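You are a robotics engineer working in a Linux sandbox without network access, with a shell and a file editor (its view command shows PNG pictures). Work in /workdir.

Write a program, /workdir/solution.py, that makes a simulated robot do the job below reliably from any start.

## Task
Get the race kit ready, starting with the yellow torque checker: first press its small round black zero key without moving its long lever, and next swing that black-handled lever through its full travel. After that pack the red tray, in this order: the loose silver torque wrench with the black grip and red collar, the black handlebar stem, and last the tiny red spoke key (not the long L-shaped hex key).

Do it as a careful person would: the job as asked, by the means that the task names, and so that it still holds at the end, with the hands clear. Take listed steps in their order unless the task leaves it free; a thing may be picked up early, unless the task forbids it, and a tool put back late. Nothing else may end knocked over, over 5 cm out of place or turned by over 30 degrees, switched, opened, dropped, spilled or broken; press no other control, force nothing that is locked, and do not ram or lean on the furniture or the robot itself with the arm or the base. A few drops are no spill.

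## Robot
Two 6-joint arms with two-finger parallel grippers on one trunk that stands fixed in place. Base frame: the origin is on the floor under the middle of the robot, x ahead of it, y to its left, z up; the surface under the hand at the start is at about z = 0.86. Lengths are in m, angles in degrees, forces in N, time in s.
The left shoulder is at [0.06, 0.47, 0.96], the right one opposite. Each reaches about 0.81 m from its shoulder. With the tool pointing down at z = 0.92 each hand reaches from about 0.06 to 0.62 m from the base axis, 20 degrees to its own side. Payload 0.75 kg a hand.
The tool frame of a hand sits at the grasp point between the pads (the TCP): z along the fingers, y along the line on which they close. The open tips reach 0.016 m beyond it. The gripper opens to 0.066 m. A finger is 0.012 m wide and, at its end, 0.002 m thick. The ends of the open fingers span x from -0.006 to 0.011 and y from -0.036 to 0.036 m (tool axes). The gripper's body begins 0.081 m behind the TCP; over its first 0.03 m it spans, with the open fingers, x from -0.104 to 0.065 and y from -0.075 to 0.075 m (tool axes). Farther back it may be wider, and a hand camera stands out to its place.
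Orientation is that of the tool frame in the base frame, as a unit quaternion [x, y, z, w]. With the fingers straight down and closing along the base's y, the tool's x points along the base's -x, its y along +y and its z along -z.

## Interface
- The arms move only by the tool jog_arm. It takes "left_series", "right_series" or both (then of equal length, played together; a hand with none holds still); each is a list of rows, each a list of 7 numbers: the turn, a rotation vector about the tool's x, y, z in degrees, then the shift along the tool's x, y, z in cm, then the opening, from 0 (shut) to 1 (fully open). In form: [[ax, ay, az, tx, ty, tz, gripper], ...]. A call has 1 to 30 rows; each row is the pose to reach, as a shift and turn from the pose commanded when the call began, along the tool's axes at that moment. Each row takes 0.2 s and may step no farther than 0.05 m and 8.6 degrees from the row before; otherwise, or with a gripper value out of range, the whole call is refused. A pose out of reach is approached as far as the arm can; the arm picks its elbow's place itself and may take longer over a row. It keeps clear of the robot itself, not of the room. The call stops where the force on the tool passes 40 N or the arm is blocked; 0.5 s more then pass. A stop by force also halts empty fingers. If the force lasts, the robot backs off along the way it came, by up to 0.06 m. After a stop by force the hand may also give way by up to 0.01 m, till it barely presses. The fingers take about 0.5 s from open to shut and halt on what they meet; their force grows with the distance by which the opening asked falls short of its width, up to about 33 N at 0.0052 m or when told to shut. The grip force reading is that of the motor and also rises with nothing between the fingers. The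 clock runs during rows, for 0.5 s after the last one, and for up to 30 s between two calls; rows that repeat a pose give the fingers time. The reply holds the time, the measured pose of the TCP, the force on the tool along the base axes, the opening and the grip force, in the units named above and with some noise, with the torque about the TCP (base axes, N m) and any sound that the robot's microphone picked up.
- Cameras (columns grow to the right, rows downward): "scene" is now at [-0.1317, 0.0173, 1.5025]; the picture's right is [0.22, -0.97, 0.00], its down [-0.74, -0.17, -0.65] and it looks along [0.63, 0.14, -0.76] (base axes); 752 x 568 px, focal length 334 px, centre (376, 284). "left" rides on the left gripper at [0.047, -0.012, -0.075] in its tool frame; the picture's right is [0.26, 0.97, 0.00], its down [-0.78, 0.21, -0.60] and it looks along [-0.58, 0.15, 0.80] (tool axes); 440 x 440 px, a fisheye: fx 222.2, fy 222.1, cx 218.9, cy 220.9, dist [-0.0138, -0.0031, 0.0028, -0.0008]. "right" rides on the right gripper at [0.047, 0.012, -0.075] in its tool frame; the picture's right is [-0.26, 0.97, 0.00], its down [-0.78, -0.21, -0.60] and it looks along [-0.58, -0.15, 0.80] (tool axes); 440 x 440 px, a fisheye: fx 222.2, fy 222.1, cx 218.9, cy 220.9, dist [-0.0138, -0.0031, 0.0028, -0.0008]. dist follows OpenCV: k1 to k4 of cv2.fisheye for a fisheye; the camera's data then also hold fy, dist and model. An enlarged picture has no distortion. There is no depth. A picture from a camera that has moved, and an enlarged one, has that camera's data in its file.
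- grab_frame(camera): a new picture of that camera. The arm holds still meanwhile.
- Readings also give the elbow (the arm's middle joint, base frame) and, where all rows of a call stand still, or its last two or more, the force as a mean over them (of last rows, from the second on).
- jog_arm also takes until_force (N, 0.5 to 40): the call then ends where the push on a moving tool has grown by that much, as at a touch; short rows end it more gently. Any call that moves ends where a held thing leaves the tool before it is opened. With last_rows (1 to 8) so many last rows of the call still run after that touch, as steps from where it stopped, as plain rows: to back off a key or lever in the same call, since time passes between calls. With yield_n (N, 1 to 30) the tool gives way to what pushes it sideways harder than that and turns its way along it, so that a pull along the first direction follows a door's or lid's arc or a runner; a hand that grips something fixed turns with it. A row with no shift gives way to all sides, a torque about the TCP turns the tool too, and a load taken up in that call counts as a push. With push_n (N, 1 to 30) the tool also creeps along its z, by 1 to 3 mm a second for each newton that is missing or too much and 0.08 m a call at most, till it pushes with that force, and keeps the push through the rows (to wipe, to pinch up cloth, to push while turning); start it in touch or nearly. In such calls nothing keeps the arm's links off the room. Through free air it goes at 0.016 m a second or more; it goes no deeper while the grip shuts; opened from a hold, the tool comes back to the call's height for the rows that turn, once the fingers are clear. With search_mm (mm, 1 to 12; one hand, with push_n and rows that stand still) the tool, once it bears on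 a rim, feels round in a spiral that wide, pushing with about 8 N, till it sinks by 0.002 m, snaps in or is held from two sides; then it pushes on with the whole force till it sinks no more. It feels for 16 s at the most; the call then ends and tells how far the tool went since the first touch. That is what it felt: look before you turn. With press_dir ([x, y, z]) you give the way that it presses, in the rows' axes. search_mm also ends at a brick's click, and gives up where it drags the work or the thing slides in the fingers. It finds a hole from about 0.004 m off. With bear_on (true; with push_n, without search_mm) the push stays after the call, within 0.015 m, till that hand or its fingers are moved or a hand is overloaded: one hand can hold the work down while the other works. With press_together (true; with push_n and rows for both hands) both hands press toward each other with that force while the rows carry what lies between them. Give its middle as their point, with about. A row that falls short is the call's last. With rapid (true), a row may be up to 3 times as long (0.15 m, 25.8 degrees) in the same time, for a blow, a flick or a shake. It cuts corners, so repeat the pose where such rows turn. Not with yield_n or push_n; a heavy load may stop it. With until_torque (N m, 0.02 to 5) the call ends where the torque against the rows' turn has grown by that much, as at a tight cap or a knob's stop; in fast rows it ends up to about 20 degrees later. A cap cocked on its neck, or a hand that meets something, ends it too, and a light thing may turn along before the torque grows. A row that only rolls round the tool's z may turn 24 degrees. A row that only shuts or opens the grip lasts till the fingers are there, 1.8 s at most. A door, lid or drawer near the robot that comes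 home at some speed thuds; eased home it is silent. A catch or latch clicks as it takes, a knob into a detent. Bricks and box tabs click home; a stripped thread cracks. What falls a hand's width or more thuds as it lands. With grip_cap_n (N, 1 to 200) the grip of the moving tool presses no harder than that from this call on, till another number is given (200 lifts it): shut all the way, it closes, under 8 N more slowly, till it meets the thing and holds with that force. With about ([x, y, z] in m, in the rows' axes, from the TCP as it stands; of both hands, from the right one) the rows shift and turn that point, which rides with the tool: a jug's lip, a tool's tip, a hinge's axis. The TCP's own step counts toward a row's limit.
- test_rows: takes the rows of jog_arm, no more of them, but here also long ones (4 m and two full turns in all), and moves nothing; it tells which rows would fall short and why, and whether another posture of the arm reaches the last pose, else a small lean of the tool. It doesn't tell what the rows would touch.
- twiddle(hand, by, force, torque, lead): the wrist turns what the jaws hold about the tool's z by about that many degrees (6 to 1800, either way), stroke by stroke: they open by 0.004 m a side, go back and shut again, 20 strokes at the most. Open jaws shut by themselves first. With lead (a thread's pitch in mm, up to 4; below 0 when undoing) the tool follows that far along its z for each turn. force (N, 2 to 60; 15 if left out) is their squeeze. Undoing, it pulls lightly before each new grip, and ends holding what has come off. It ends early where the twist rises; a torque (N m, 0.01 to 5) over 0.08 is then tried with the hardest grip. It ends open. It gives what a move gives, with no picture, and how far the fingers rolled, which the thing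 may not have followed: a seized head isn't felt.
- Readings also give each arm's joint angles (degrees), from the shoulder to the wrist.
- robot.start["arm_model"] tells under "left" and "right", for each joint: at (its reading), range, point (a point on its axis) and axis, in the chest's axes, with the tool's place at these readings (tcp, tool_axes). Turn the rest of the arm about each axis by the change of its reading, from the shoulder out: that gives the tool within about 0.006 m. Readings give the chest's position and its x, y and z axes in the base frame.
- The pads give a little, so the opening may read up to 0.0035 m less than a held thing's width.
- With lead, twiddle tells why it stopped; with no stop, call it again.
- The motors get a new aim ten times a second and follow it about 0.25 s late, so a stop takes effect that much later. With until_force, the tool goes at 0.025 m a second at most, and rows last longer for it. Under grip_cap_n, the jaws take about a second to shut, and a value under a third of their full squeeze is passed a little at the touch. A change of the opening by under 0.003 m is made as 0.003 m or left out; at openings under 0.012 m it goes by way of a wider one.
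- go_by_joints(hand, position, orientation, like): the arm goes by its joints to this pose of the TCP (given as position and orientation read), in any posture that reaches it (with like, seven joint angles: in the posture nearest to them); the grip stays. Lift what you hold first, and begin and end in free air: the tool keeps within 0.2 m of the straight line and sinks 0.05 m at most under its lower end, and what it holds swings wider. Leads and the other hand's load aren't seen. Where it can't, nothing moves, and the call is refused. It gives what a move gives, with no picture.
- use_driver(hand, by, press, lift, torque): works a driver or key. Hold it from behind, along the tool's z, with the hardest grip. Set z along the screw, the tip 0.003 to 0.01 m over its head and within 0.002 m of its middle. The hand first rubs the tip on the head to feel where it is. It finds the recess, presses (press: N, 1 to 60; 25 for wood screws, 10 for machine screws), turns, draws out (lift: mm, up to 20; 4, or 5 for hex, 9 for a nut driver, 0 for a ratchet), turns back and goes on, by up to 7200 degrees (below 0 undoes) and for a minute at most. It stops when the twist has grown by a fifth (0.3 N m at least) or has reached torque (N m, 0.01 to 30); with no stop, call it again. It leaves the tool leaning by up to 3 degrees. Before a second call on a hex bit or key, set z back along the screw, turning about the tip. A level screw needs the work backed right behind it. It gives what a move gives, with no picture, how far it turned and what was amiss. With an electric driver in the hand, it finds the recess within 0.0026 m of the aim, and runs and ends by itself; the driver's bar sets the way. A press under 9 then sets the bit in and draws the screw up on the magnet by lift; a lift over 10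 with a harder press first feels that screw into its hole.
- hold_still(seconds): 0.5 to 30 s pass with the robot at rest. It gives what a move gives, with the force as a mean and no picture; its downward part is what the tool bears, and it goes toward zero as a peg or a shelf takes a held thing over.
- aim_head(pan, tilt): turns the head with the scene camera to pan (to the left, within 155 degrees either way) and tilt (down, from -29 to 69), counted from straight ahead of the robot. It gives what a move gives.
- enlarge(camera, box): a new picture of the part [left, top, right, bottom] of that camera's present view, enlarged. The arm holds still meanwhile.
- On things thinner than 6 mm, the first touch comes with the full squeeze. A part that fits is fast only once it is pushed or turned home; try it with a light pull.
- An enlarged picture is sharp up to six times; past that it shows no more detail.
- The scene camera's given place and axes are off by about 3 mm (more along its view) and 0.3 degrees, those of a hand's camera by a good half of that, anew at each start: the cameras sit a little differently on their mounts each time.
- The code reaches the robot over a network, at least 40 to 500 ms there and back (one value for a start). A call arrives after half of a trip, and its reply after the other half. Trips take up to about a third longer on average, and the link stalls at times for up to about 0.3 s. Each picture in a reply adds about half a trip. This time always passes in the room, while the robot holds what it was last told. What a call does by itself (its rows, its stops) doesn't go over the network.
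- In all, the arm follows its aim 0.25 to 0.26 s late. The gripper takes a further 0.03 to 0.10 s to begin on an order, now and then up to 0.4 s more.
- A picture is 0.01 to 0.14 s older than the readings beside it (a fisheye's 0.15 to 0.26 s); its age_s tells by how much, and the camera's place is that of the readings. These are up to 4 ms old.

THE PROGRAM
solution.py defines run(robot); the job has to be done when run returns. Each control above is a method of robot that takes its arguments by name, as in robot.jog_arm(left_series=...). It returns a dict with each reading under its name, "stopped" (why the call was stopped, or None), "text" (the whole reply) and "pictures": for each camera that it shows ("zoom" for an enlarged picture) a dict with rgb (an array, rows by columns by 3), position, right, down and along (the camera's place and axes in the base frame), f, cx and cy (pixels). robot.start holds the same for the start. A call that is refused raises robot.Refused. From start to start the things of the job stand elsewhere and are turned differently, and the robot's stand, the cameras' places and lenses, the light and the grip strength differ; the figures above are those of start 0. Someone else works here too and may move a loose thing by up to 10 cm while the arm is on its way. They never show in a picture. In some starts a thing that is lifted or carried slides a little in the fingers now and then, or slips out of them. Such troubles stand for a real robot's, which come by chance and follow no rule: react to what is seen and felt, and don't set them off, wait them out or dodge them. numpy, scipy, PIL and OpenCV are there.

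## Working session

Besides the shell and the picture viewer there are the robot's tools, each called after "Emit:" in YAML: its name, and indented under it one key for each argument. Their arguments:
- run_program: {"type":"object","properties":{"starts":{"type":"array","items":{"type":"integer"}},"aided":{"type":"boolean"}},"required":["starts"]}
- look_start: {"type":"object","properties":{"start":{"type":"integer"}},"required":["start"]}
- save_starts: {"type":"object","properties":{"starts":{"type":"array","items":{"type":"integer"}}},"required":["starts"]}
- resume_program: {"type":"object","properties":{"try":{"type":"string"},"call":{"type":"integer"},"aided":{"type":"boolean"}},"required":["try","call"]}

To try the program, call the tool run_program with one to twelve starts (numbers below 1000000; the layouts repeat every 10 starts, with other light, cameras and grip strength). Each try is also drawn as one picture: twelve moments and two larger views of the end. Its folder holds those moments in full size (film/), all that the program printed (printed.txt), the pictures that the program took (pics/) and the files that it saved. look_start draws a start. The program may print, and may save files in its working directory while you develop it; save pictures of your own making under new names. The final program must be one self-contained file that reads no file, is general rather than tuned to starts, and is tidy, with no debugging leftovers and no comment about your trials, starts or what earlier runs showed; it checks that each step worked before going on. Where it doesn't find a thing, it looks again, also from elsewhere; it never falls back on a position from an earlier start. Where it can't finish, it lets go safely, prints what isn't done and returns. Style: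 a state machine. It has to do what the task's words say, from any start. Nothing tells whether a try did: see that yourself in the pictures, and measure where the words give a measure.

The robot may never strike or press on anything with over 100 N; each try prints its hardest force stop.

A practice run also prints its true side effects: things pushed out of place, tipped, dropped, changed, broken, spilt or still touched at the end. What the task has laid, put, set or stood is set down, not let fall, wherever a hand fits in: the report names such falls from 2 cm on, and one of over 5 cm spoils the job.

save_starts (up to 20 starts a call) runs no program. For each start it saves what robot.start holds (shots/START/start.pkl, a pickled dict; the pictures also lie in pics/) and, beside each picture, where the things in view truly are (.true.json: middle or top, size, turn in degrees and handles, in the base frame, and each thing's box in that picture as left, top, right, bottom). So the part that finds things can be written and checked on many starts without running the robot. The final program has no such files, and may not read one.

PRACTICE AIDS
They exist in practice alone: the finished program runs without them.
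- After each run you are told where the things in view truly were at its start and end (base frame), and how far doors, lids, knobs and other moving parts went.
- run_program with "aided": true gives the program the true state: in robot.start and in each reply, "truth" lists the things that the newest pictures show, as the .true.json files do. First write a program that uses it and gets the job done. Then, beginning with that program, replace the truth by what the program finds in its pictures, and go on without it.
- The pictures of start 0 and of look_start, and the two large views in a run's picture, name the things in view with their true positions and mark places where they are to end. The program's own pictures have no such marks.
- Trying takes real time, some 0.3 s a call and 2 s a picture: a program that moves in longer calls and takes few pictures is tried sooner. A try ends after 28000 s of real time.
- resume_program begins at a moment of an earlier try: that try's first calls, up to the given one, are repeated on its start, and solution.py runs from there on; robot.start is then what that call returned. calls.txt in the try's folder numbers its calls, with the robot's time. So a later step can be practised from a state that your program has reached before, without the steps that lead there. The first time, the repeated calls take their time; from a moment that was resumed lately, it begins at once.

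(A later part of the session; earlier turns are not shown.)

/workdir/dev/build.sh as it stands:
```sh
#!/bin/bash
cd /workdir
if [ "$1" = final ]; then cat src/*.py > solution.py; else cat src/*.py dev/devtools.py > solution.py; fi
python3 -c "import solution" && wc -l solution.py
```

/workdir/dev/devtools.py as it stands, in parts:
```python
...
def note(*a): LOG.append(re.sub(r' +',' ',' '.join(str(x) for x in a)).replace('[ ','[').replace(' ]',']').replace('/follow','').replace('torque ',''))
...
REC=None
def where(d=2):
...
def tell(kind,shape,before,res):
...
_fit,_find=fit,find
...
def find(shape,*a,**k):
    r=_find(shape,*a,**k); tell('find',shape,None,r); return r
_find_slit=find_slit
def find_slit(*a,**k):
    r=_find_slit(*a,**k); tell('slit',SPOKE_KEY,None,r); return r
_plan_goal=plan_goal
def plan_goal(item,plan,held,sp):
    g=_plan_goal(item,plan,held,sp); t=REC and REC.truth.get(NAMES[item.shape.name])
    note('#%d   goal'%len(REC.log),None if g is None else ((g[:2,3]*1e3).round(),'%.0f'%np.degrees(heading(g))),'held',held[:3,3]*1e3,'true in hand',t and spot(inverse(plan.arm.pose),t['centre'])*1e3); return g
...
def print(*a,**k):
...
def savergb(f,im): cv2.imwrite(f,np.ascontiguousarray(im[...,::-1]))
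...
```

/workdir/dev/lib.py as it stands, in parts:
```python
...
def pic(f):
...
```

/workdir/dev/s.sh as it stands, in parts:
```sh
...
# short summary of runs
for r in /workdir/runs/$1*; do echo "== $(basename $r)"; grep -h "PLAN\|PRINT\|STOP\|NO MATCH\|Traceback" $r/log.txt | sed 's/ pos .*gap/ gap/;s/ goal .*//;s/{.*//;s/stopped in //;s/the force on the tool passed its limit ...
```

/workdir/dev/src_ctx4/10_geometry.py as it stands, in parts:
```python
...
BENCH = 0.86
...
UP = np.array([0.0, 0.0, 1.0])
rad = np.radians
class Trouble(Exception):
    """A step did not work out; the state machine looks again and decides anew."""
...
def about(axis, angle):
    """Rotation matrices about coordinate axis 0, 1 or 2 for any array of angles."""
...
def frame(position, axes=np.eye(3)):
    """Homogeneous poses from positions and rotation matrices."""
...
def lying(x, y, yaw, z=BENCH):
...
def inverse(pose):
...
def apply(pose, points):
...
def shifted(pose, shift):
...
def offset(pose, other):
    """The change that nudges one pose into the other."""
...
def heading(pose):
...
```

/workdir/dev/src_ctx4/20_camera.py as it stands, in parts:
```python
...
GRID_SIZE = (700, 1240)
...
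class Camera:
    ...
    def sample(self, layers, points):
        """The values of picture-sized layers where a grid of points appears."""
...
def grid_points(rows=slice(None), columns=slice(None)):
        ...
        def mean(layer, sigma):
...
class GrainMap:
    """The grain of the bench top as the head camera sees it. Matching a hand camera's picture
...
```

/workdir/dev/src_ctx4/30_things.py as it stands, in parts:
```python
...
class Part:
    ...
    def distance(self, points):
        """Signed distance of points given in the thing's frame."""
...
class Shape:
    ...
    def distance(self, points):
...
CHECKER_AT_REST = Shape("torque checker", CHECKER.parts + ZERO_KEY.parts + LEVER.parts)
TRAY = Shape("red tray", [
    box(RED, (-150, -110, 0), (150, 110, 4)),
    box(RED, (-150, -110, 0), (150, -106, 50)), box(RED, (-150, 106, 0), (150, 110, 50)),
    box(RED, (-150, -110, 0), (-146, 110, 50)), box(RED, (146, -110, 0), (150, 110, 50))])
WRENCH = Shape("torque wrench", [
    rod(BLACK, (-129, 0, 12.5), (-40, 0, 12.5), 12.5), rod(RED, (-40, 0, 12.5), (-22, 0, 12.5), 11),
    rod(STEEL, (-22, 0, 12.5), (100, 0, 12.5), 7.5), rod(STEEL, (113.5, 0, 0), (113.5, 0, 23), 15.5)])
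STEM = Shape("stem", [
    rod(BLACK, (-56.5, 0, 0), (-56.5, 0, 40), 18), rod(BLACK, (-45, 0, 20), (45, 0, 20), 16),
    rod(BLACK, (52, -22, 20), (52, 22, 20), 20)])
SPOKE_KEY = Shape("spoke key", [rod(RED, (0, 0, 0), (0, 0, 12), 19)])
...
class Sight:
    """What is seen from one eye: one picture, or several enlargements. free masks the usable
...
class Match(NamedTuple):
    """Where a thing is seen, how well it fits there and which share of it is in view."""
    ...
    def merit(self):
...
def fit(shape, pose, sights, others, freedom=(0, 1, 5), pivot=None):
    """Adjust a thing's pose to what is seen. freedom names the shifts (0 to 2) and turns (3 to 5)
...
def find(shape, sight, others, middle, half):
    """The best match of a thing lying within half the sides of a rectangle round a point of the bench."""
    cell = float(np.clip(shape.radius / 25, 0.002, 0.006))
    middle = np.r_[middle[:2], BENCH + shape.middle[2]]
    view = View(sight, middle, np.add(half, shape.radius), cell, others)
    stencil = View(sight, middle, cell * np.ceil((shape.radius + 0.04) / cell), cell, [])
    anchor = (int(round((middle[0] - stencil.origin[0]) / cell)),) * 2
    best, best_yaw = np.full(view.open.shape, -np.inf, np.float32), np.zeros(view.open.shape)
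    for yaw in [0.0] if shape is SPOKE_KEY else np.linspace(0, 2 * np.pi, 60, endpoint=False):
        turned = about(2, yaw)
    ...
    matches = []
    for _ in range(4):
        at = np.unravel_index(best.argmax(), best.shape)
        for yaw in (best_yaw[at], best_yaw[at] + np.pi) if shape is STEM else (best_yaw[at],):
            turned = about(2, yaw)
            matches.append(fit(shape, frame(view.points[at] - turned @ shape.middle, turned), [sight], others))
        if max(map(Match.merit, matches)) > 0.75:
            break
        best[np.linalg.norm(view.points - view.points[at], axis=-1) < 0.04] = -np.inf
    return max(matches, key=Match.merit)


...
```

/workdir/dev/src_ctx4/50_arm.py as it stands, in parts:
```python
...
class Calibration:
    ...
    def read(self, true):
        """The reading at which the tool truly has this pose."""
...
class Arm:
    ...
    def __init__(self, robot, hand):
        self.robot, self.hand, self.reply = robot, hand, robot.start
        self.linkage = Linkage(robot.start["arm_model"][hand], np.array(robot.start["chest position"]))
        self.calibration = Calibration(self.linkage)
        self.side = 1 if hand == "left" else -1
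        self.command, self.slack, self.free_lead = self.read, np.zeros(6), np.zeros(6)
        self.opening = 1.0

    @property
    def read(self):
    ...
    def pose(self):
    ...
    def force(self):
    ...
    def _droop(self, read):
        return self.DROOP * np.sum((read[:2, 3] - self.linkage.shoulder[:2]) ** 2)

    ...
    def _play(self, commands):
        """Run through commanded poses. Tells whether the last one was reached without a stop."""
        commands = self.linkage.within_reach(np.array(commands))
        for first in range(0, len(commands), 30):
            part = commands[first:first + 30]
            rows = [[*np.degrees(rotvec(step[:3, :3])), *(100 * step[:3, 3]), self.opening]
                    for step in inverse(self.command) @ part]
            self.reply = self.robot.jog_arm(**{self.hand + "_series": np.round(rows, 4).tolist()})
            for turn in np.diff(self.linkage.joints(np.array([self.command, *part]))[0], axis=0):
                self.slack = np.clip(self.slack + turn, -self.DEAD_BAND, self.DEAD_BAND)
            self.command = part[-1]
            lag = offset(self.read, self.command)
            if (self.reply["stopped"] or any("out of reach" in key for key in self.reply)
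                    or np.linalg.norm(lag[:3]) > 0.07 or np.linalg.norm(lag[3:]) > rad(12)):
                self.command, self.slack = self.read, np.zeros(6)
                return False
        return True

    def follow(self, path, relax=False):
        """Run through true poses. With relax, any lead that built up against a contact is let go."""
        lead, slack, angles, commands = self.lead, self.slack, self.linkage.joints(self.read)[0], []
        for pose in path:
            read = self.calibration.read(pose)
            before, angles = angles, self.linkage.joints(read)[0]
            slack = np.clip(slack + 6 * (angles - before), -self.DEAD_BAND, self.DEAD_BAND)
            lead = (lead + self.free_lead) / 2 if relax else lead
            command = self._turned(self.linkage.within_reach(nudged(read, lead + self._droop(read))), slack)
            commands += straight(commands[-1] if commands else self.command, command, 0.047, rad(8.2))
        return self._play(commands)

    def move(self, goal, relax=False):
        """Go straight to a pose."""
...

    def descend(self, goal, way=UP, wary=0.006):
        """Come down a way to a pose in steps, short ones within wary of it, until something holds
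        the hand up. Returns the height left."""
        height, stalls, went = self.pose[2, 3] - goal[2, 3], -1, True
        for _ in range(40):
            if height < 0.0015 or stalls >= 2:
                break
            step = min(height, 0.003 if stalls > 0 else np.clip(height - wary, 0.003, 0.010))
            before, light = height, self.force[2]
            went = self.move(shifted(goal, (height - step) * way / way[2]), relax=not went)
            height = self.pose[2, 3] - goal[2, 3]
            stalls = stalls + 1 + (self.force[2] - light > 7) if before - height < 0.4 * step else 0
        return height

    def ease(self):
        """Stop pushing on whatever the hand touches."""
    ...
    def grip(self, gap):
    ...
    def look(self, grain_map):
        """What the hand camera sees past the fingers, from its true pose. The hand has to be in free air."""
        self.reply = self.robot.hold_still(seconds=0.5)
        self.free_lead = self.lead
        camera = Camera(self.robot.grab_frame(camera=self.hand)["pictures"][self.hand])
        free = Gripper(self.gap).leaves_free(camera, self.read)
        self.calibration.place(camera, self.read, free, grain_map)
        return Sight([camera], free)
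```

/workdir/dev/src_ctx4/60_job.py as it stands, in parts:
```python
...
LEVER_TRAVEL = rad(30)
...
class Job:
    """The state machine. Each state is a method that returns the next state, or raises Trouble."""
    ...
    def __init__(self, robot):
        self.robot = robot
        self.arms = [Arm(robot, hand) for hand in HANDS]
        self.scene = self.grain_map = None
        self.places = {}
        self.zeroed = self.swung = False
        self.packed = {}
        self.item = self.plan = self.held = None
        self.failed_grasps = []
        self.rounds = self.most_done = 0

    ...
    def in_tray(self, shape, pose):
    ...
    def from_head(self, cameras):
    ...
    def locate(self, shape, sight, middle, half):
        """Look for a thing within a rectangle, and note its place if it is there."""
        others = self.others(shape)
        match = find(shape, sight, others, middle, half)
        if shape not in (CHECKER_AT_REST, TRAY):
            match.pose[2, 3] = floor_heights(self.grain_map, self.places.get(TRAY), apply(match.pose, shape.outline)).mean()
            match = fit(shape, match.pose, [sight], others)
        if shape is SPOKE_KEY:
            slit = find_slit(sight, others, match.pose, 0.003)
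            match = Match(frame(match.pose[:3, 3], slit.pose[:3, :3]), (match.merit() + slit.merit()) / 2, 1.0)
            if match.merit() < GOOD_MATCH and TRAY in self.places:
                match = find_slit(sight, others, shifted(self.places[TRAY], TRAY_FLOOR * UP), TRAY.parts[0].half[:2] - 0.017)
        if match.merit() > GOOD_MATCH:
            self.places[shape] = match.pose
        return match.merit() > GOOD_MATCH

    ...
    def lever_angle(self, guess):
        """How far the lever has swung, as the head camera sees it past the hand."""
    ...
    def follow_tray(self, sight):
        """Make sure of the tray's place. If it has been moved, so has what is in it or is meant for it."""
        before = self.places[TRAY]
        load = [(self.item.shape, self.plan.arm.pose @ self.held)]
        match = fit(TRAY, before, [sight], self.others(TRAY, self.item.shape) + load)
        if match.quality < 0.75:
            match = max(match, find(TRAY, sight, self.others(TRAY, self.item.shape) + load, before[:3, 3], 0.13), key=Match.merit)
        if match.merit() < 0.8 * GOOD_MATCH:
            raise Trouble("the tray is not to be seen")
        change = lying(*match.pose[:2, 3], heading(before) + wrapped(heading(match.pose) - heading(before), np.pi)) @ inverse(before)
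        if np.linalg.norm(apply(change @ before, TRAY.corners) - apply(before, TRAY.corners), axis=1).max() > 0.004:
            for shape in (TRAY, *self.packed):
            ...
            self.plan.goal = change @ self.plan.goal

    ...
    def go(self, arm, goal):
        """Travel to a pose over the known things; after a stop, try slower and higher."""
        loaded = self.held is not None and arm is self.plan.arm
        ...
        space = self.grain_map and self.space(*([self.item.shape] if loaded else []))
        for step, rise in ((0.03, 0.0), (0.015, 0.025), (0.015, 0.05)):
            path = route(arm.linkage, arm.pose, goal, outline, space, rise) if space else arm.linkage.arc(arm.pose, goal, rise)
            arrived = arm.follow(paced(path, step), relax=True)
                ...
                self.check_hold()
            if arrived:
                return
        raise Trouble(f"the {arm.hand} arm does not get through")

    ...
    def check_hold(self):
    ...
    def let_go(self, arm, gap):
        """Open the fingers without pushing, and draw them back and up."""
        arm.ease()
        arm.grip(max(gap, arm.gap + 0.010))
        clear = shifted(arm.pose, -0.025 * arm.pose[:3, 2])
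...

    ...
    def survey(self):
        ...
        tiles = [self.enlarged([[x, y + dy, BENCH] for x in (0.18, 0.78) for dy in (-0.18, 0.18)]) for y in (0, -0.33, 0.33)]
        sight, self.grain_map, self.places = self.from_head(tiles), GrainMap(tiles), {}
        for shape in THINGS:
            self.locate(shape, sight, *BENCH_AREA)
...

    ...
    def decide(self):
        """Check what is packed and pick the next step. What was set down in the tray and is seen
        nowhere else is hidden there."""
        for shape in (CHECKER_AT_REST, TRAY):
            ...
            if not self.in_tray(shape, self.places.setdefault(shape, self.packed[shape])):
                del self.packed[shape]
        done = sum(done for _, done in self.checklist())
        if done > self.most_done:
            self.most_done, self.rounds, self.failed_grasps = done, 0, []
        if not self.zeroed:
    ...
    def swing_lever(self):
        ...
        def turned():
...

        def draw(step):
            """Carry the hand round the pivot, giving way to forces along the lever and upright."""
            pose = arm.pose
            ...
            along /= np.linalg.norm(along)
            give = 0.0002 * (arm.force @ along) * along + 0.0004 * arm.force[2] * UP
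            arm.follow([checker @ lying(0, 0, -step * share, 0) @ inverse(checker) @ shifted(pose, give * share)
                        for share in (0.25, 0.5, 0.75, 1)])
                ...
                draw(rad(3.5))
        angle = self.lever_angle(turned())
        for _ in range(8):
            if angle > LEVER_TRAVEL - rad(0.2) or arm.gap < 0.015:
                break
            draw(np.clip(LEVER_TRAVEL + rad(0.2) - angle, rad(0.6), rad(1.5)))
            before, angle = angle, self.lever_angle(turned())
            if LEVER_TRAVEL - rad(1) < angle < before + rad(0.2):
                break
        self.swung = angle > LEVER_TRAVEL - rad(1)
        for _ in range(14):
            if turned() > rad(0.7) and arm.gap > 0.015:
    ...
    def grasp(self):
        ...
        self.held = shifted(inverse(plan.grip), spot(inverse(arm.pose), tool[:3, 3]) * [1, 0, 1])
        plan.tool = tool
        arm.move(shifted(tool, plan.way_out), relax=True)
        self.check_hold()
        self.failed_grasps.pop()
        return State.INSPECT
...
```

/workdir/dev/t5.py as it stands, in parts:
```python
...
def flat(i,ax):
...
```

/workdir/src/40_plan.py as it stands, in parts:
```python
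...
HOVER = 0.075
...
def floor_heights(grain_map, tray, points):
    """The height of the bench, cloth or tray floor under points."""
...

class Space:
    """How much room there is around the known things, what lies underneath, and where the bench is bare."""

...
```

View /workdir/shots/8/pics/000_scene.png

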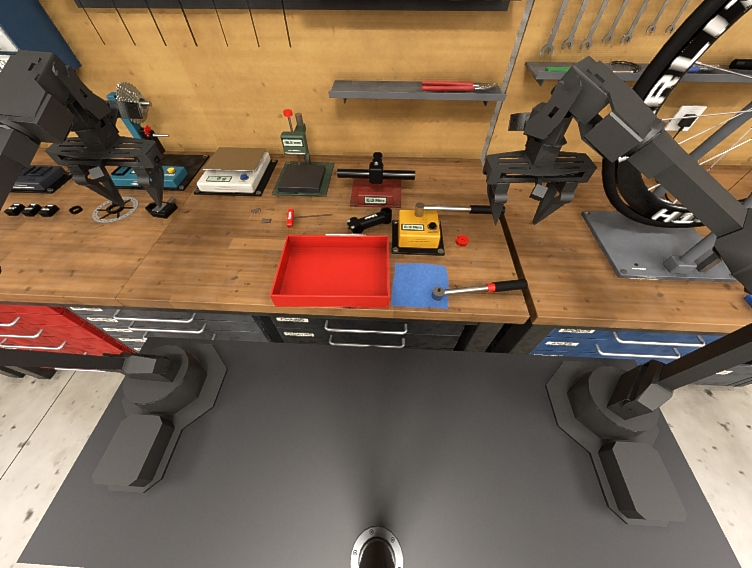

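```bash
cd /workdir; grep -n "spare\b" src/40_plan.py | head -20; grep -n "self.stopped\|def rise\|self.load" src/*.py; grep -n "find torque\|find wrench\|fit wrench\|PLAN\|PRINT" runs/011_start21/log.txt | sed -n 1,40p | cut -c1-170
```

```text
25:    spare: tuple      # reach to keep in hand when taking and leaving it, or joint friction trips the force stop
36:         spare=(0.066, 0.032), weight=1.1),
39:         bite=(0.009, 0.002), spare=(0.026, 0.026), weight=0.3),
42:         bite=(0.005, 0.001), spare=(0.024, 0.024), weight=0.0),
119:def stretch_cost(spare, wanted):
120:    return shortfall(spare, wanted + 0.035, 0.03, 0.008) + shortfall(spare, wanted, 0.005, 0)
152:            + stretch_cost(arm.linkage.spare(tools), item.spare[0])
153:            + shortfall(arm.linkage.spare(shifted(tools, ways_in)), 0, 1, 0.008))
165:    leaving = np.array([0.3 * k + stretch_cost(arm.linkage.spare(shifted(tools, ways)) + 0.004, item.spare[0]) / 2
204:    onward = (pitch / 28) ** 2 + stretch_cost(taker.linkage.spare(tools) - 0.01, item.spare[0])
217:             + stretch_cost(linkage.upper + linkage.fore - np.linalg.norm(wrists, axis=-1), item.spare[1])).ravel()
225:        usable = (tools[:, 2, 2] < -0.6) & (linkage.spare(tools) > 0) & (linkage.spare(shifted(tools, HOVER * UP)) > 0)
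300:        best = np.where(arm.linkage.spare(poses) > 0.04, worth, -1).argmax()
5:#7 find wrench [325.9 -152.1 860.] yaw 101.0 tilt 0.0 q0.82 v1.00 truth err [-1.1 0.9 -3.5] yaw 102.0 tilt 0
6:#7 fit wrench [325.2 -151.1 860.7] yaw 101.1 tilt 0.0 q0.82 v1.00 moved [-0.7 1. 0.] [0. 0. 0.1] truth err [-1.8 1.9 -2.8] yaw 102.0 tilt 0
78:#81 find wrench [325.9 -152.1 860.] yaw 101.0 tilt 0.0 q0.83 v1.00 truth err [-1.1 0.9 -3.5] yaw 102.0 tilt 0
79:#81 fit wrench [325.4 -151.1 860.7] yaw 101.0 tilt 0.0 q0.83 v1.00 moved [-0.5 1. 0.] [0. 0. 0.] truth err [-1.6 1.9 -2.8] yaw 102.0 tilt 0
85:#81 PLAN wrench left tray cost 5.2 tilt36 roll2 open 46 spare 54/88 -> 114/96 room 45 goal [358. 249.] -3 tcp [14. 0. 22.]
89:#85 fit wrench [324.7 -153.4 860.7] yaw 101.0 tilt 0.0 q0.76 v1.00 moved [-0.7 -2.3 0.] [0. 0. 0.] truth err [-2.3 -0.4 -2.8] yaw 102.0 tilt 0
95:#91 fit wrench [325.4 -153.6 860.7] yaw 101.0 tilt 0.0 q0.77 v0.90 moved [0. -2.5 0.] [0. 0. 0.] truth err [-1.6 -0.6 -2.8] yaw 102.0 tilt 0
106:#102 fit wrench [316.1 -97.6 917.6] yaw 101.3 tilt 1.6 q0.76 v0.64 moved [-0.7 2.7 4.5] [-0.5 -0.1 -0.] truth err [-3.7 3.1 1.1] yaw 101.0 tilt 2
111:#106 fit wrench [364. 249.1 952.] yaw -1.3 tilt 3.7 q0.47 v0.55 moved [0.5 0. 0.3] [-0.1 -2.2 0.2] truth err [-0.6 0.6 1.5] yaw -1.0 tilt 4
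130:#125 find wrench [362.9 251.1 860.] yaw -2.4 tilt 0.0 q0.69 v0.96 truth err [3.9 3.1 -7.5] yaw -2.0 tilt 0
131:#125 fit wrench [359.8 249.2 864.] yaw -2.4 tilt 0.0 q0.69 v0.96 moved [-3.1 -1.9 0.] [0. 0. 0.] truth err [0.8 1.2 -3.5] yaw -2.0 tilt 0
137:#125 PLAN stem left tray cost 11.1 tilt23 roll20 open 57 spare 32/22 -> 112/87 room 7 goal [408. 185.] 180 tcp [8. 0. 30.]
183:#171 find wrench [192.1 259.1 860.] yaw 177.2 tilt 0.0 q0.69 v0.49 truth err [-166.9 11.1 -7.5] yaw -2.0 tilt 0
184:#171 fit wrench [190.6 257.6 862.] yaw 177.7 tilt 0.0 q0.67 v0.49 moved [-1.5 -1.5 0.] [0. 0. 0.5] truth err [-168.4 9.6 -5.5] yaw -2.0 tilt 0
190:#171 PLAN wrench left tray cost 2.8 tilt12 roll2 open 46 spare 346/304 -> 251/220 room 13 goal [359. 258.] -177 tcp [10. 0. 20.]
194:#175 fit wrench [195.9 261.8 862.] yaw 175.1 tilt 0.0 q0.56 v0.81 moved [5.3 4.2 0.] [0. 0. -2.6] truth err [-163.1 13.8 -5.5] yaw -2.0 tilt 0
200:#181 fit wrench [199.1 260.4 862.] yaw 175.8 tilt 0.0 q0.59 v0.68 moved [8.5 2.8 0.] [0. 0. -1.9] truth err [-159.9 12.4 -5.5] yaw -2.0 tilt 0
208:PRINT grasp: the wrench is not in the fingers
215:#195 find wrench [192.1 259.1 860.] yaw 177.2 tilt 0.0 q0.69 v0.49 truth err [-166.9 11.1 -7.5] yaw -2.0 tilt 0
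216:#195 fit wrench [191. 256.7 862.] yaw 178.1 tilt 0.0 q0.67 v0.49 moved [-1. -2.4 0.] [0. 0. 0.9] truth err [-168. 8.7 -5.5] yaw -2.0 tilt 0
222:#195 PLAN wrench left tray cost 3.1 tilt13 roll-4 open 46 spare 339/299 -> 249/218 room 14 goal [359. 258.] -177 tcp [14. 1. 20.]
226:#200 fit wrench [184.4 258. 862.] yaw 177.2 tilt 0.0 q0.49 v0.91 moved [-6.6 1.2 0.] [0. 0. -0.9] truth err [-174.6 10. -5.5] yaw -2.0 tilt 0
232:#206 fit wrench [183.5 253.8 862.] yaw 179.8 tilt 0.0 q0.48 v0.80 moved [-7.5 -3. 0.] [0. 0. 1.6] truth err [-175.5 5.8 -5.5] yaw -2.0 tilt 0
241:PRINT grasp: the wrench is not in the fingers
248:#222 find wrench [192.1 259.1 860.] yaw 177.2 tilt 0.0 q0.69 v0.49 truth err [-166.9 11.1 -7.5] yaw -2.0 tilt 0
249:#222 fit wrench [191. 256.8 862.] yaw 178.1 tilt 0.0 q0.69 v0.49 moved [-1.1 -2.3 0.] [0. 0. 0.9] truth err [-168. 8.8 -5.5] yaw -2.0 tilt 0
255:#222 PLAN wrench left tray cost 5.3 tilt24 roll-4 open 46 spare 380/337 -> 139/116 room 16 goal [358. 258.] -3 tcp [12. -1. 22.]
259:#226 fit wrench [196. 258.4 862.] yaw 177.1 tilt 0.0 q0.53 v0.76 moved [5. 1.6 0.] [0. 0. -1.1] truth err [-163. 10.4 -5.5] yaw -2.0 tilt 0
265:#232 fit wrench [203. 260.3 862.] yaw 175.8 tilt 0.0 q0.54 v0.63 moved [12. 3.5 0.] [0. 0. -2.3] truth err [-156. 12.3 -5.5] yaw -2.0 tilt 0
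273:PRINT grasp: the wrench is not in the fingers
280:#246 find wrench [192.1 259.1 860.] yaw 177.2 tilt 0.0 q0.69 v0.49 truth err [-166.9 11.1 -7.5] yaw -2.0 tilt 0
281:#246 fit wrench [190.6 256.4 862.] yaw 178.1 tilt 0.0 q0.67 v0.49 moved [-1.5 -2.6 0.] [0. 0. 0.9] truth err [-168.4 8.4 -5.5] yaw -2.0 tilt 0
287:#246 PLAN wrench left tray cost 5.4 tilt24 roll4 open 46 spare 382/338 -> 136/114 room 16 goal [359. 258.] -3 tcp [16. -1. 20.]
291:#251 fit wrench [185.8 270. 862.] yaw 177.9 tilt 0.0 q0.47 v0.91 moved [-4.8 13.6 0.] [0. 0. -0.2] truth err [-173.2 22. -5.5] yaw -2.0 tilt 0
297:#257 fit wrench [180.9 268.9 862.] yaw 178.1 tilt 0.0 q0.48 v0.87 moved [-9.6 12.5 0.] [0. 0. 0.] truth err [-178. 20.9 -5.5] yaw -2.0 tilt 0
306:PRINT grasp: the wrench is not in the fingers
313:#273 find wrench [192.1 259.1 860.] yaw 177.2 tilt 0.0 q0.69 v0.49 truth err [-166.9 11.1 -7.5] yaw -2.0 tilt 0
314:#273 fit wrench [191.1 256.8 862.] yaw 177.9 tilt 0.0 q0.69 v0.49 moved [-1. -2.3 0.] [0. 0. 0.7] truth err [-167.9 8.8 -5.5] yaw -2.0 tilt 0
320:#273 PLAN wrench left tray cost 7.0 tilt5 roll-2 open 46 spare 326/286 -> 221/191 room 11 goal [358. 258.] -180 tcp [22. 0. 19.]
324:#278 fit wrench [179.8 268.8 862.] yaw 177.4 tilt 0.0 q0.49 v0.80 moved [-11.3 12. 0.] [0. 0. -0.5] truth err [-179.2 20.8 -5.5] yaw -2.0 tilt 0
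```

```bash
cd /workdir; cat dev/rp.py | head -30; cat dev/lib.py; ls runs/011_start21/pics | sed -n 1,200p | tr '\n' ' ' | cut -c1-1500; sed -n 180,189p runs/011_start21/log.txt | cut -c1-170
```

```text
import sys; sys.path.insert(0,'/workdir/dev')
from lib import *
import pickle
def load(run):
    run=glob.glob(f'runs/{run}*')[0] if not run.startswith('runs') else run
    start,log=pickle.load(open(run+'/log.pkl','rb'))
    fs=[f for f in sorted(glob.glob(run+'/pics/*.png'),key=lambda f:int(os.path.basename(f).split('_')[0])) if not os.path.basename(f).startswith('000')]
    out=[None]; k=0; last=dict(start); truth={}
    for n,t,a,r,_ in log:
        last={**last,**r}; f=None
        for t in r.get('truth',[]): truth={**truth,t['name']:t}
        if n in('grab_frame','enlarge'): f=fs[k]; k+=1
        out.append(SimpleNamespace(name=n,args=a,reply=last,file=f,truth=truth))
    return start,out
def readpose(r,h): return frame(r[h+'_position'],Rotation.from_quat(r[h+'_orientation']).as_matrix())
def link(start,h): return Linkage(start['arm_model'][h],np.array(start['chest position']))
import sys,json,glob,os; sys.path.insert(0,'/workdir'); os.chdir('/workdir')
from solution import *
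def pic(f):
    d=json.load(open(f[:-4]+'.json')); d['rgb']=cv2.imread(f)[...,::-1].copy(); return Camera(d)
def ray(c,uv):
    from scipy.optimize import least_squares
    f=lambda a: c.project(c.eye+c.pose[:3,:3]@np.r_[np.sin(np.hypot(*a))*a/(np.hypot(*a)+1e-12),np.cos(np.hypot(*a))])-uv
    a=least_squares(f,(np.array(uv)-c.centre)/c.focal*.8+1e-4).x
    return c.pose[:3,:3]@np.r_[np.sin(np.hypot(*a))*a/np.hypot(*a),np.cos(np.hypot(*a))]
def tri(*obs):
    A=0;b=0
    for c,uv in obs:
        d=ray(c,uv); P=np.eye(3)-np.outer(d,d); A=A+P; b=b+P@c.eye
    return np.linalg.solve(A,b)
def tr(s):
    T={}
    for c in('scene','left','right'):
        for t in json.load(open(f'shots/{s%10}/pics/000_{c}.true.json'))['things']: T[t['name']]=t
    return T
exec(open('/workdir/dev/ov.py').read())
000_left.json 000_left.png 000_right.json 000_right.png 000_scene.json 000_scene.png 002_scene.json 002_scene.png 006_zoom.json 006_zoom.png 007_zoom.json 007_zoom.png 008_zoom.json 008_zoom.png 012_right.json 012_right.png 016_right.json 016_right.png 020_right.json 020_right.png 025_left.json 025_left.png 029_left.json 029_left.png 033_left.json 033_left.png 040_right.json 040_right.png 056_right.json 056_right.png 073_zoom.json 073_zoom.png 075_zoom.json 075_zoom.png 078_zoom.json 078_zoom.png 080_zoom.json 080_zoom.png 082_zoom.json 082_zoom.png 099_zoom.json 099_zoom.png 100_zoom.json 100_zoom.png 101_zoom.json 101_zoom.png 106_left.json 106_left.png 112_left.json 112_left.png 124_left.json 124_left.png 125_zoom.json 125_zoom.png 129_left.json 129_left.png 130_zoom.json 130_zoom.png 149_zoom.json 149_zoom.png 150_zoom.json 150_zoom.png 151_zoom.json 151_zoom.png 157_left.json 157_left.png 164_left.json 164_left.png 176_left.json 176_left.png 177_zoom.json 177_zoom.png 182_left.json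 182_left.png 183_zoom.json 183_zoom.png 199_zoom.json 199_zoom.png 200_zoom.json 200_zoom.png 201_zoom.json 201_zoom.png 206_left.json 206_left.png 212_left.json 212_left.png 225_zoom.json 225_zoom.png 226_zoom.json 226_zoom.png 227_zoom.json 227_zoom.png 233_left.json 233_left.png 239_left.json 239_left.png 255_zoom.json 255_zoom.png 256_zoom.json 256_zoom.png 257_zoom.json 257_zoom.png 261_left.json 261_left.png 268_left.json 268_left.png 280_zoom.json 280_zoom.png 281_zoom.json 281_zoom.png
#168 t247 survey/park/go l n15 pos [218.5 499.6 1124.7] err [-1.5 -0.4 4.7] lag [3.1 0.6 -0.1] F [9.9 0.1 4.1] gap 48.3 spare 209 
#171 find checker [534.8 -39.5 860.] yaw -0.6 tilt 0.0 q0.88 v1.00 
#171 find red tray [358.8 201.6 860.] yaw 0.1 tilt 0.0 q0.82 v1.00 truth err [-1.2 0.6 0.] yaw 0.0 tilt 0
#171 find wrench [192.1 259.1 860.] yaw 177.2 tilt 0.0 q0.69 v0.49 truth err [-166.9 11.1 -7.5] yaw -2.0 tilt 0
#171 fit wrench [190.6 257.6 862.] yaw 177.7 tilt 0.0 q0.67 v0.49 moved [-1.5 -1.5 0.] [0. 0. 0.5] truth err [-168.4 9.6 -5.5] yaw -2.0 tilt 0
#171 find stem [413.9 186.8 860.] yaw -177.9 tilt 0.0 q0.77 v0.99 truth err [5.1 2.9 -5.] yaw -179.0 tilt 0
#171 fit stem [410.7 185.6 864.] yaw -177.9 tilt 0.0 q0.76 v1.00 moved [-3.2 -1.2 0.] [0. 0. 0.] truth err [1.9 1.7 -1.] yaw -179.0 tilt 0
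#171 find spoke key [402.1 -185.5 860.] yaw 0.0 tilt 0.0 q0.98 v1.00 truth err [-3. 1.5 0.] yaw 45.0 tilt 0
#171 fit spoke key [402.4 -185.5 860.] yaw 0.0 tilt 0.0 q0.98 v1.00 moved [0.4 0. 0.] [0. 0. 0.] truth err [-2.6 1.5 0.] yaw 45.0 tilt 0
#171 slit spoke key [401.5 -185. 860.] yaw 42.0 tilt 0.0 q0.90 v1.00 truth err [-3.5 2. 0.] yaw 45.0 tilt 0
```

```bash
cd /workdir; cat > dev/t1.py <<'E'
from lib import *
cams=[pic(f'runs/011_start21/pics/{n}_zoom.png') for n in (199,200,201)]
s=Sight(cams)
pts=grid_points(slice(0,450),slice(560,1050)).copy(); pts[...,2]+=.012
im,_=s.sample([c.rgb.astype(np.float32) for c in cams],pts)
col,_=s.sample(s.colours,pts)
out=np.hstack([im[::-1,::-1],((col[...,:3]+1)*127)[::-1,::-1]])
savergb('view/a.png',out.astype(np.uint8))
tray=lying(.3588,.2016,0)
for p in (lying(.3598,.2492,rad(-2.4),.864),lying(.1906,.2576,rad(177.7),.862)):
    m=fit(WRENCH,p,[s],[(TRAY,tray)]); print(m.pose[:3,3],m.quality,m.share)
    m=fit(WRENCH,p,[s],[(TRAY,tray),(STEM,lying(.4107,.1856,rad(-178),.864))]); print(m.pose[:3,3],m.quality,m.share)
E
cd dev; python3 t1.py
```

```text
Traceback (most recent call last):
  File "/workdir/dev/t1.py", line 11, in <module>
    m=fit(WRENCH,p,[s],[(TRAY,tray)]); print(m.pose[:3,3],m.quality,m.share)
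  File "/workdir/solution.py", line 1658, in fit
    if 'find' not in where(): tell('fit',shape,pose,r)
                              ~~~~^^^^^^^^^^^^^^^^^^^^
  File "/workdir/solution.py", line 1651, in tell
    p,q,v=res; t=REC.truth.get(NAMES.get(shape.name)); s=''
                 ^^^^^^^^^
AttributeError: 'NoneType' object has no attribute 'truth'
```

View /workdir/view/a.png

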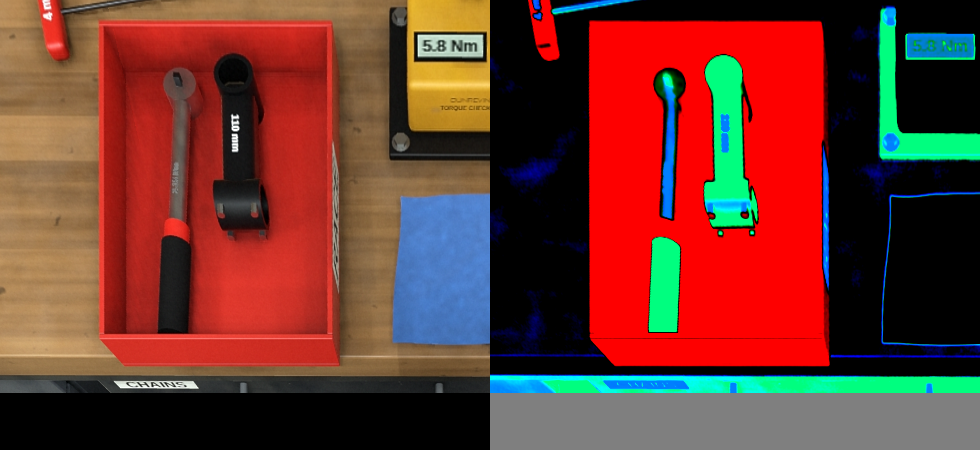

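```bash
cd /workdir; cat > dev/sub.py <<'E'
def sub(f,a,b,n=1):
    f='/workdir/'+f; s=open(f).read(); assert s.count(a)==n,(f,a,s.count(a)); open(f,'w').write(s.replace(a,b))
G,C,T,P,A,J='src/10_geometry.py','src/20_camera.py','src/30_things.py','src/40_plan.py','src/50_arm.py','src/60_job.py'
E
cd dev; python3 - <<'E'
from sub import *
# ---- arm
sub(A,"""        self.opening = 1.0

""","""        self.opening, self.load, self.stopped = 1.0, 0.0, False

""")
sub(A,"return self.DROOP * np.sum(","return self.DROOP * (1 + self.load) * np.sum(")
sub(A,"""            if (self.reply["stopped"] or any("out of reach" in key for key in self.reply)
                    or np.linalg.norm(lag[:3]) > 0.07 or np.linalg.norm(lag[3:]) > rad(12)):
""","""            self.stopped = bool(self.reply["stopped"] or any("out of reach" in key for key in self.reply)
                                or np.linalg.norm(lag[:3]) > 0.08 or np.linalg.norm(lag[3:]) > rad(12))
            if self.stopped:
""")
sub(A,'''With relax, any lead that built up against a contact is let go."""''','''With relax, or after a stop, the lead goes back to what it was in free air."""''')
sub(A,"if relax else lead","if relax or self.stopped else lead")
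sub(A,"""        height, stalls, went = self.pose[2, 3] - goal[2, 3], -1, True
""","""        height, stalls = self.pose[2, 3] - goal[2, 3], -1
""")
sub(A,"""            went = self.move(shifted(goal, (height - step) * way / way[2]), relax=not went)
""","""            self.move(shifted(goal, (height - step) * way / way[2]))
""")
sub(A,"""    def descend(self, goal""",'''    def rise(self, level):
        """Go straight up until the hand is at least this high."""
        for _ in range(5):
            if self.pose[2, 3] > level - 0.008 and not self.stopped:
                return
            self.move(shifted(self.pose, max(level - self.pose[2, 3], 0.005) * UP))
        raise Trouble(f"the {self.hand} hand does not come up")

    def descend(self, goal''')
sub(A,"""        self.free_lead = self.lead
        camera""","""        if not self.stopped:
            self.free_lead = self.lead
        camera""")
# ---- things
sub(T,'''    """The best match of a thing lying within half the sides of a rectangle round a point of the bench."""''','''    """The best few matches of a thing lying within half the sides of a rectangle round a point of the bench."""''')
sub(T,"""axis=-1) < 0.04] = -np.inf
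    return max(matches, key=Match.merit)
""","""axis=-1) < 0.04] = -np.inf
    return matches
""")
# ---- plan
sub(P,"""class Space:
""",'''def settled(shape, pose, things, grain_map):
    """How a thing comes to rest where it is seen: flat on its floor, or leaning on other things."""
    reach = shape.corners[:, 0].max() - 0.012
    tilts = rad(np.arange(-36, 37) if reach > 0.03 else np.zeros(1))
    poses = lying(*pose[:2, 3], heading(pose), 0) @ frame([0, 0, 0], about(1, tilts))
    keel = apply(poses, np.outer(np.arange(-reach, reach, 0.002), [1, 0, 0]))
    ground = floor_heights(grain_map, dict(things).get(TRAY), keel)
    for other, place in things:
        for part in other.parts:
            low, high = apply(place, part.corners)[:, 2].min(), apply(place, part.corners)[:, 2].max()
            inside = np.concatenate([keel[..., :2], np.full_like(keel[..., 2:], (low + high) / 2)], -1)
            under = (part.distance(apply(inverse(place), inside)) < 0) & (low < BENCH + 0.03)
            ground = np.where(under, np.maximum(ground, high), ground)
    poses[:, 2, 3] = (ground - keel[..., 2]).max(-1)
    best = np.argmin(poses[:, 2, 3] + 0.01 * np.abs(tilts))
    return poses[best] if poses[best, 2, 3] > BENCH + 0.006 else lying(*pose[:2, 3], heading(pose), ground.mean())


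class Space:
''')
# ---- job
sub(J,"""        self.places = {}
        self.zeroed""","""        self.places, self.last_places = {}, {}
        self.zeroed""")
sub(J,'''        """Look for a thing within a rectangle, and note its place if it is there."""
        others = self.others(shape)
        match = find(shape, sight, others, middle, half)
        if shape not in (CHECKER_AT_REST, TRAY):
            match.pose[2, 3] = floor_heights(self.grain_map, self.places.get(TRAY), apply(match.pose, shape.outline)).mean()
            match = fit(shape, match.pose, [sight], others)
''','''        """Look for a thing within a rectangle, and note its place if it is there. Of two like
        matches, the likelier is the one that has stayed where it was, or that lies flat."""
        others, last = self.others(shape), self.last_places.get(shape)

        def at_rest(match):
            for _ in range(0 if shape in (CHECKER_AT_REST, TRAY) else 3):
                resting = settled(shape, match.pose, others, self.grain_map)
                if np.linalg.norm(offset(match.pose, resting)) > 0.001:
                    match = fit(shape, resting, [sight], others)
            return match

        def likelihood(match):
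            stayed = last is not None and np.linalg.norm(offset(last, match.pose)[:2]) < 0.02
            return match.merit() + 0.15 * stayed - 0.1 * (match.pose[2, 3] > BENCH + 0.01)

        matches = find(shape, sight, others, middle, half) + ([] if last is None else [fit(shape, last, [sight], others)])
        match = max(map(at_rest, matches), key=likelihood)
''')
sub(J,"match = max(match, find(TRAY,","match = max(match, *find(TRAY,")
sub(J,"""        sight, self.grain_map, self.places = self.from_head(tiles), GrainMap(tiles), {}
""","""        sight, self.grain_map = self.from_head(tiles), GrainMap(tiles)
        self.last_places, self.places = self.places, {}
""")
sub(J,'''        """Travel to a pose over the known things; after a stop, try slower and higher."""''','''        """Travel to a pose over the known things. A stop lets the arm sink, so it then rises and tries higher."""''')
sub(J,"""        for step, rise in ((0.03, 0.0), (0.015, 0.025), (0.015, 0.05)):
""","""        level = min(arm.pose[2, 3], goal[2, 3])
        for step, rise in ((0.03, 0.0), (0.03, 0.015), (0.015, 0.03), (0.015, 0.05)):
""")
sub(J,"""            if arrived:
                return
        raise""","""            arm.rise(goal[2, 3] if arrived else level + 0.01)
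            if arrived:
                return
        raise""")
sub(J,"""            self.held = None
            raise Trouble(f"the {self.item.shape.name} is not in""","""            self.held, self.plan.arm.load = None, 0.0
            raise Trouble(f"the {self.item.shape.name} is not in""")
sub(J,"""        arm.ease()
        arm.grip(max(gap""","""        arm.load = 0.0
        arm.ease()
        arm.grip(max(gap""")
sub(J,"""        plan.tool = tool
        arm.move(shifted(tool, plan.way_out), relax=True)
        self.check_hold()
""","""        plan.tool, arm.load = tool, self.item.weight
        arm.move(shifted(tool, plan.way_out), relax=True)
        self.check_hold()
        arm.rise(tool[2, 3] + HOVER)
""")
# lever
sub(J,'''        def draw(step):
            """Carry''','''        def draw(step, give_way=True):
            """Carry''')
sub(J,"""            give = 0.0002 * (arm.force @ along) * along + 0.0004 * arm.force[2] * UP
""","""            give = give_way * (0.0002 * (arm.force @ along) * along + 0.0004 * arm.force[2] * UP)
""")
sub(J,"""        angle = self.lever_angle(turned())
        for _ in range(8):
            if angle > LEVER_TRAVEL - rad(0.2) or arm.gap < 0.015:
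                break
            draw(np.clip(LEVER_TRAVEL + rad(0.2) - angle, rad(0.6), rad(1.5)))
            before, angle = angle, self.lever_angle(turned())
            if LEVER_TRAVEL - rad(1) < angle < before + rad(0.2):
                break
        self.swung = angle > LEVER_TRAVEL - rad(1)
""","""        angle, stalls = self.lever_angle(turned()), 0
        for _ in range(12):
            short = angle < LEVER_TRAVEL - rad(2.5)
            draw(rad(1.5 if short else 0.7), give_way=short or arm.stopped)
            before, angle = angle, max(angle, self.lever_angle(turned()))
            stalls = stalls + 1 if angle < before + rad(0.2) else 0
            self.swung = angle > LEVER_TRAVEL - rad(1)
            if arm.gap < 0.015 or self.swung and (stalls > 1 or arm.stopped):
                break
""")
sub('dev/devtools.py',"""    r=_find(shape,*a,**k); tell('find',shape,None,r); return r""","""    return _find(shape,*a,**k)
def _wrap_locate(orig):
    def _wlocate(j,shape,*a):
        global QUIET
        QUIET=[]; ok=orig(j,shape,*a); q,QUIET=QUIET,None
        if ok:
            p=j.places[shape]; m=[r for r in q if np.allclose(r.pose[:3,3],p[:3,3])]; tell('found',shape,None,(p,*(m[-1][1:] if m else (0,0))))
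        else: note('#%d   NOT FOUND'%len(REC.log),shape.name,'best %.2f'%max(r.merit() for r in q))
        return ok
    return _wlocate
Job.locate=_wrap_locate(Job.locate); QUIET=None""")
sub('dev/devtools.py',"""    if 'find' not in where(): tell('fit',shape,pose,r)""","""    if QUIET is not None: QUIET.append(r)
    elif REC and 'find' not in where(): tell('fit',shape,pose,r)""")
sub('dev/devtools.py',"""    r=_find_slit(*a,**k); tell('slit',SPOKE_KEY,None,r); return r""","""    r=_find_slit(*a,**k)
    if QUIET is not None: QUIET.append(r)
    if REC: tell('slit',SPOKE_KEY,None,r)
    return r""")
sub('dev/s.sh',r'NO MATCH\|',r'NO MATCH\|NOT FOUND\|')
E
cd ..; dev/build.sh; cat > dev/t2.py <<'E'
from lib import *
import time
g=SimpleNamespace(cloth=np.zeros(GRID_SIZE,bool)); tray=lying(.36,.2,0); th=[(TRAY,tray),(CHECKER_AT_REST,lying(.535,-.04,0))]
for sh,p in ((WRENCH,(.36,.2,0)),(WRENCH,(.36,.12,90)),(WRENCH,(.36,.06,90)),(WRENCH,(.36,.2,90)),(WRENCH,(.38,.2,0)),(STEM,(.36,.11,90)),(STEM,(.36,.05,90)),(SPOKE_KEY,(.36,.2,0)),(SPOKE_KEY,(.535,-.2,0)),(SPOKE_KEY,(.48,-.04,0)),(WRENCH,(.35,-.05,0))):
    t=time.time(); r=settled(sh,lying(p[0],p[1],rad(p[2])),th,g); print(sh.name,p,r[:3,3]*1e3,'tilt %.0f'%np.degrees(np.arcsin(r[2,0])),'%.3fs'%(time.time()-t))
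E
cd dev; python3 t2.py
```

```text
1754 solution.py
torque wrench (0.36, 0.2, 0) [360. 200. 864.] tilt 0 0.015s
torque wrench (0.36, 0.12, 90) [360. 120. 901.] tilt -18 0.015s
torque wrench (0.36, 0.06, 90) [360.   60.  899.3] tilt 19 0.014s
torque wrench (0.36, 0.2, 90) [360. 200. 910.] tilt 0 0.015s
torque wrench (0.38, 0.2, 0) [380. 200. 864.] tilt 0 0.015s
stem (0.36, 0.11, 90) [360.  110.  898.2] tilt -36 0.006s
stem (0.36, 0.05, 90) [360.   50.  888.4] tilt 28 0.006s
spoke key (0.36, 0.2, 0) [360. 200. 864.] tilt 0 0.001s
spoke key (0.535, -0.2, 0) [ 535. -200.  860.] tilt 0 0.001s
spoke key (0.48, -0.04, 0) [480. -40. 919.] tilt 0 0.001s
torque wrench (0.35, -0.05, 0) [350.  -50.  892.8] tilt 16 0.017s
```

```bash
cd /workdir/dev; python3 - <<'E'
from sub import *
sub(J,'''        """Check what is packed and pick the next step. What was set down in the tray and is seen
        nowhere else is hidden there."""''','''        """Check what is packed and pick the next step. What was set down in the tray and is seen
        nowhere else is hidden there; what has slipped into it stays, if it cannot be laid anew."""''')
sub(J,"""                del self.packed[shape]
""","""                del self.packed[shape]
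        if self.item and self.rounds > 3 and self.item.shape in self.places and self.in_tray(self.item.shape, self.places[self.item.shape]):
            self.packed[self.item.shape] = self.places[self.item.shape]
""")
E
cd ..; dev/build.sh
```

```text
1756 solution.py
```

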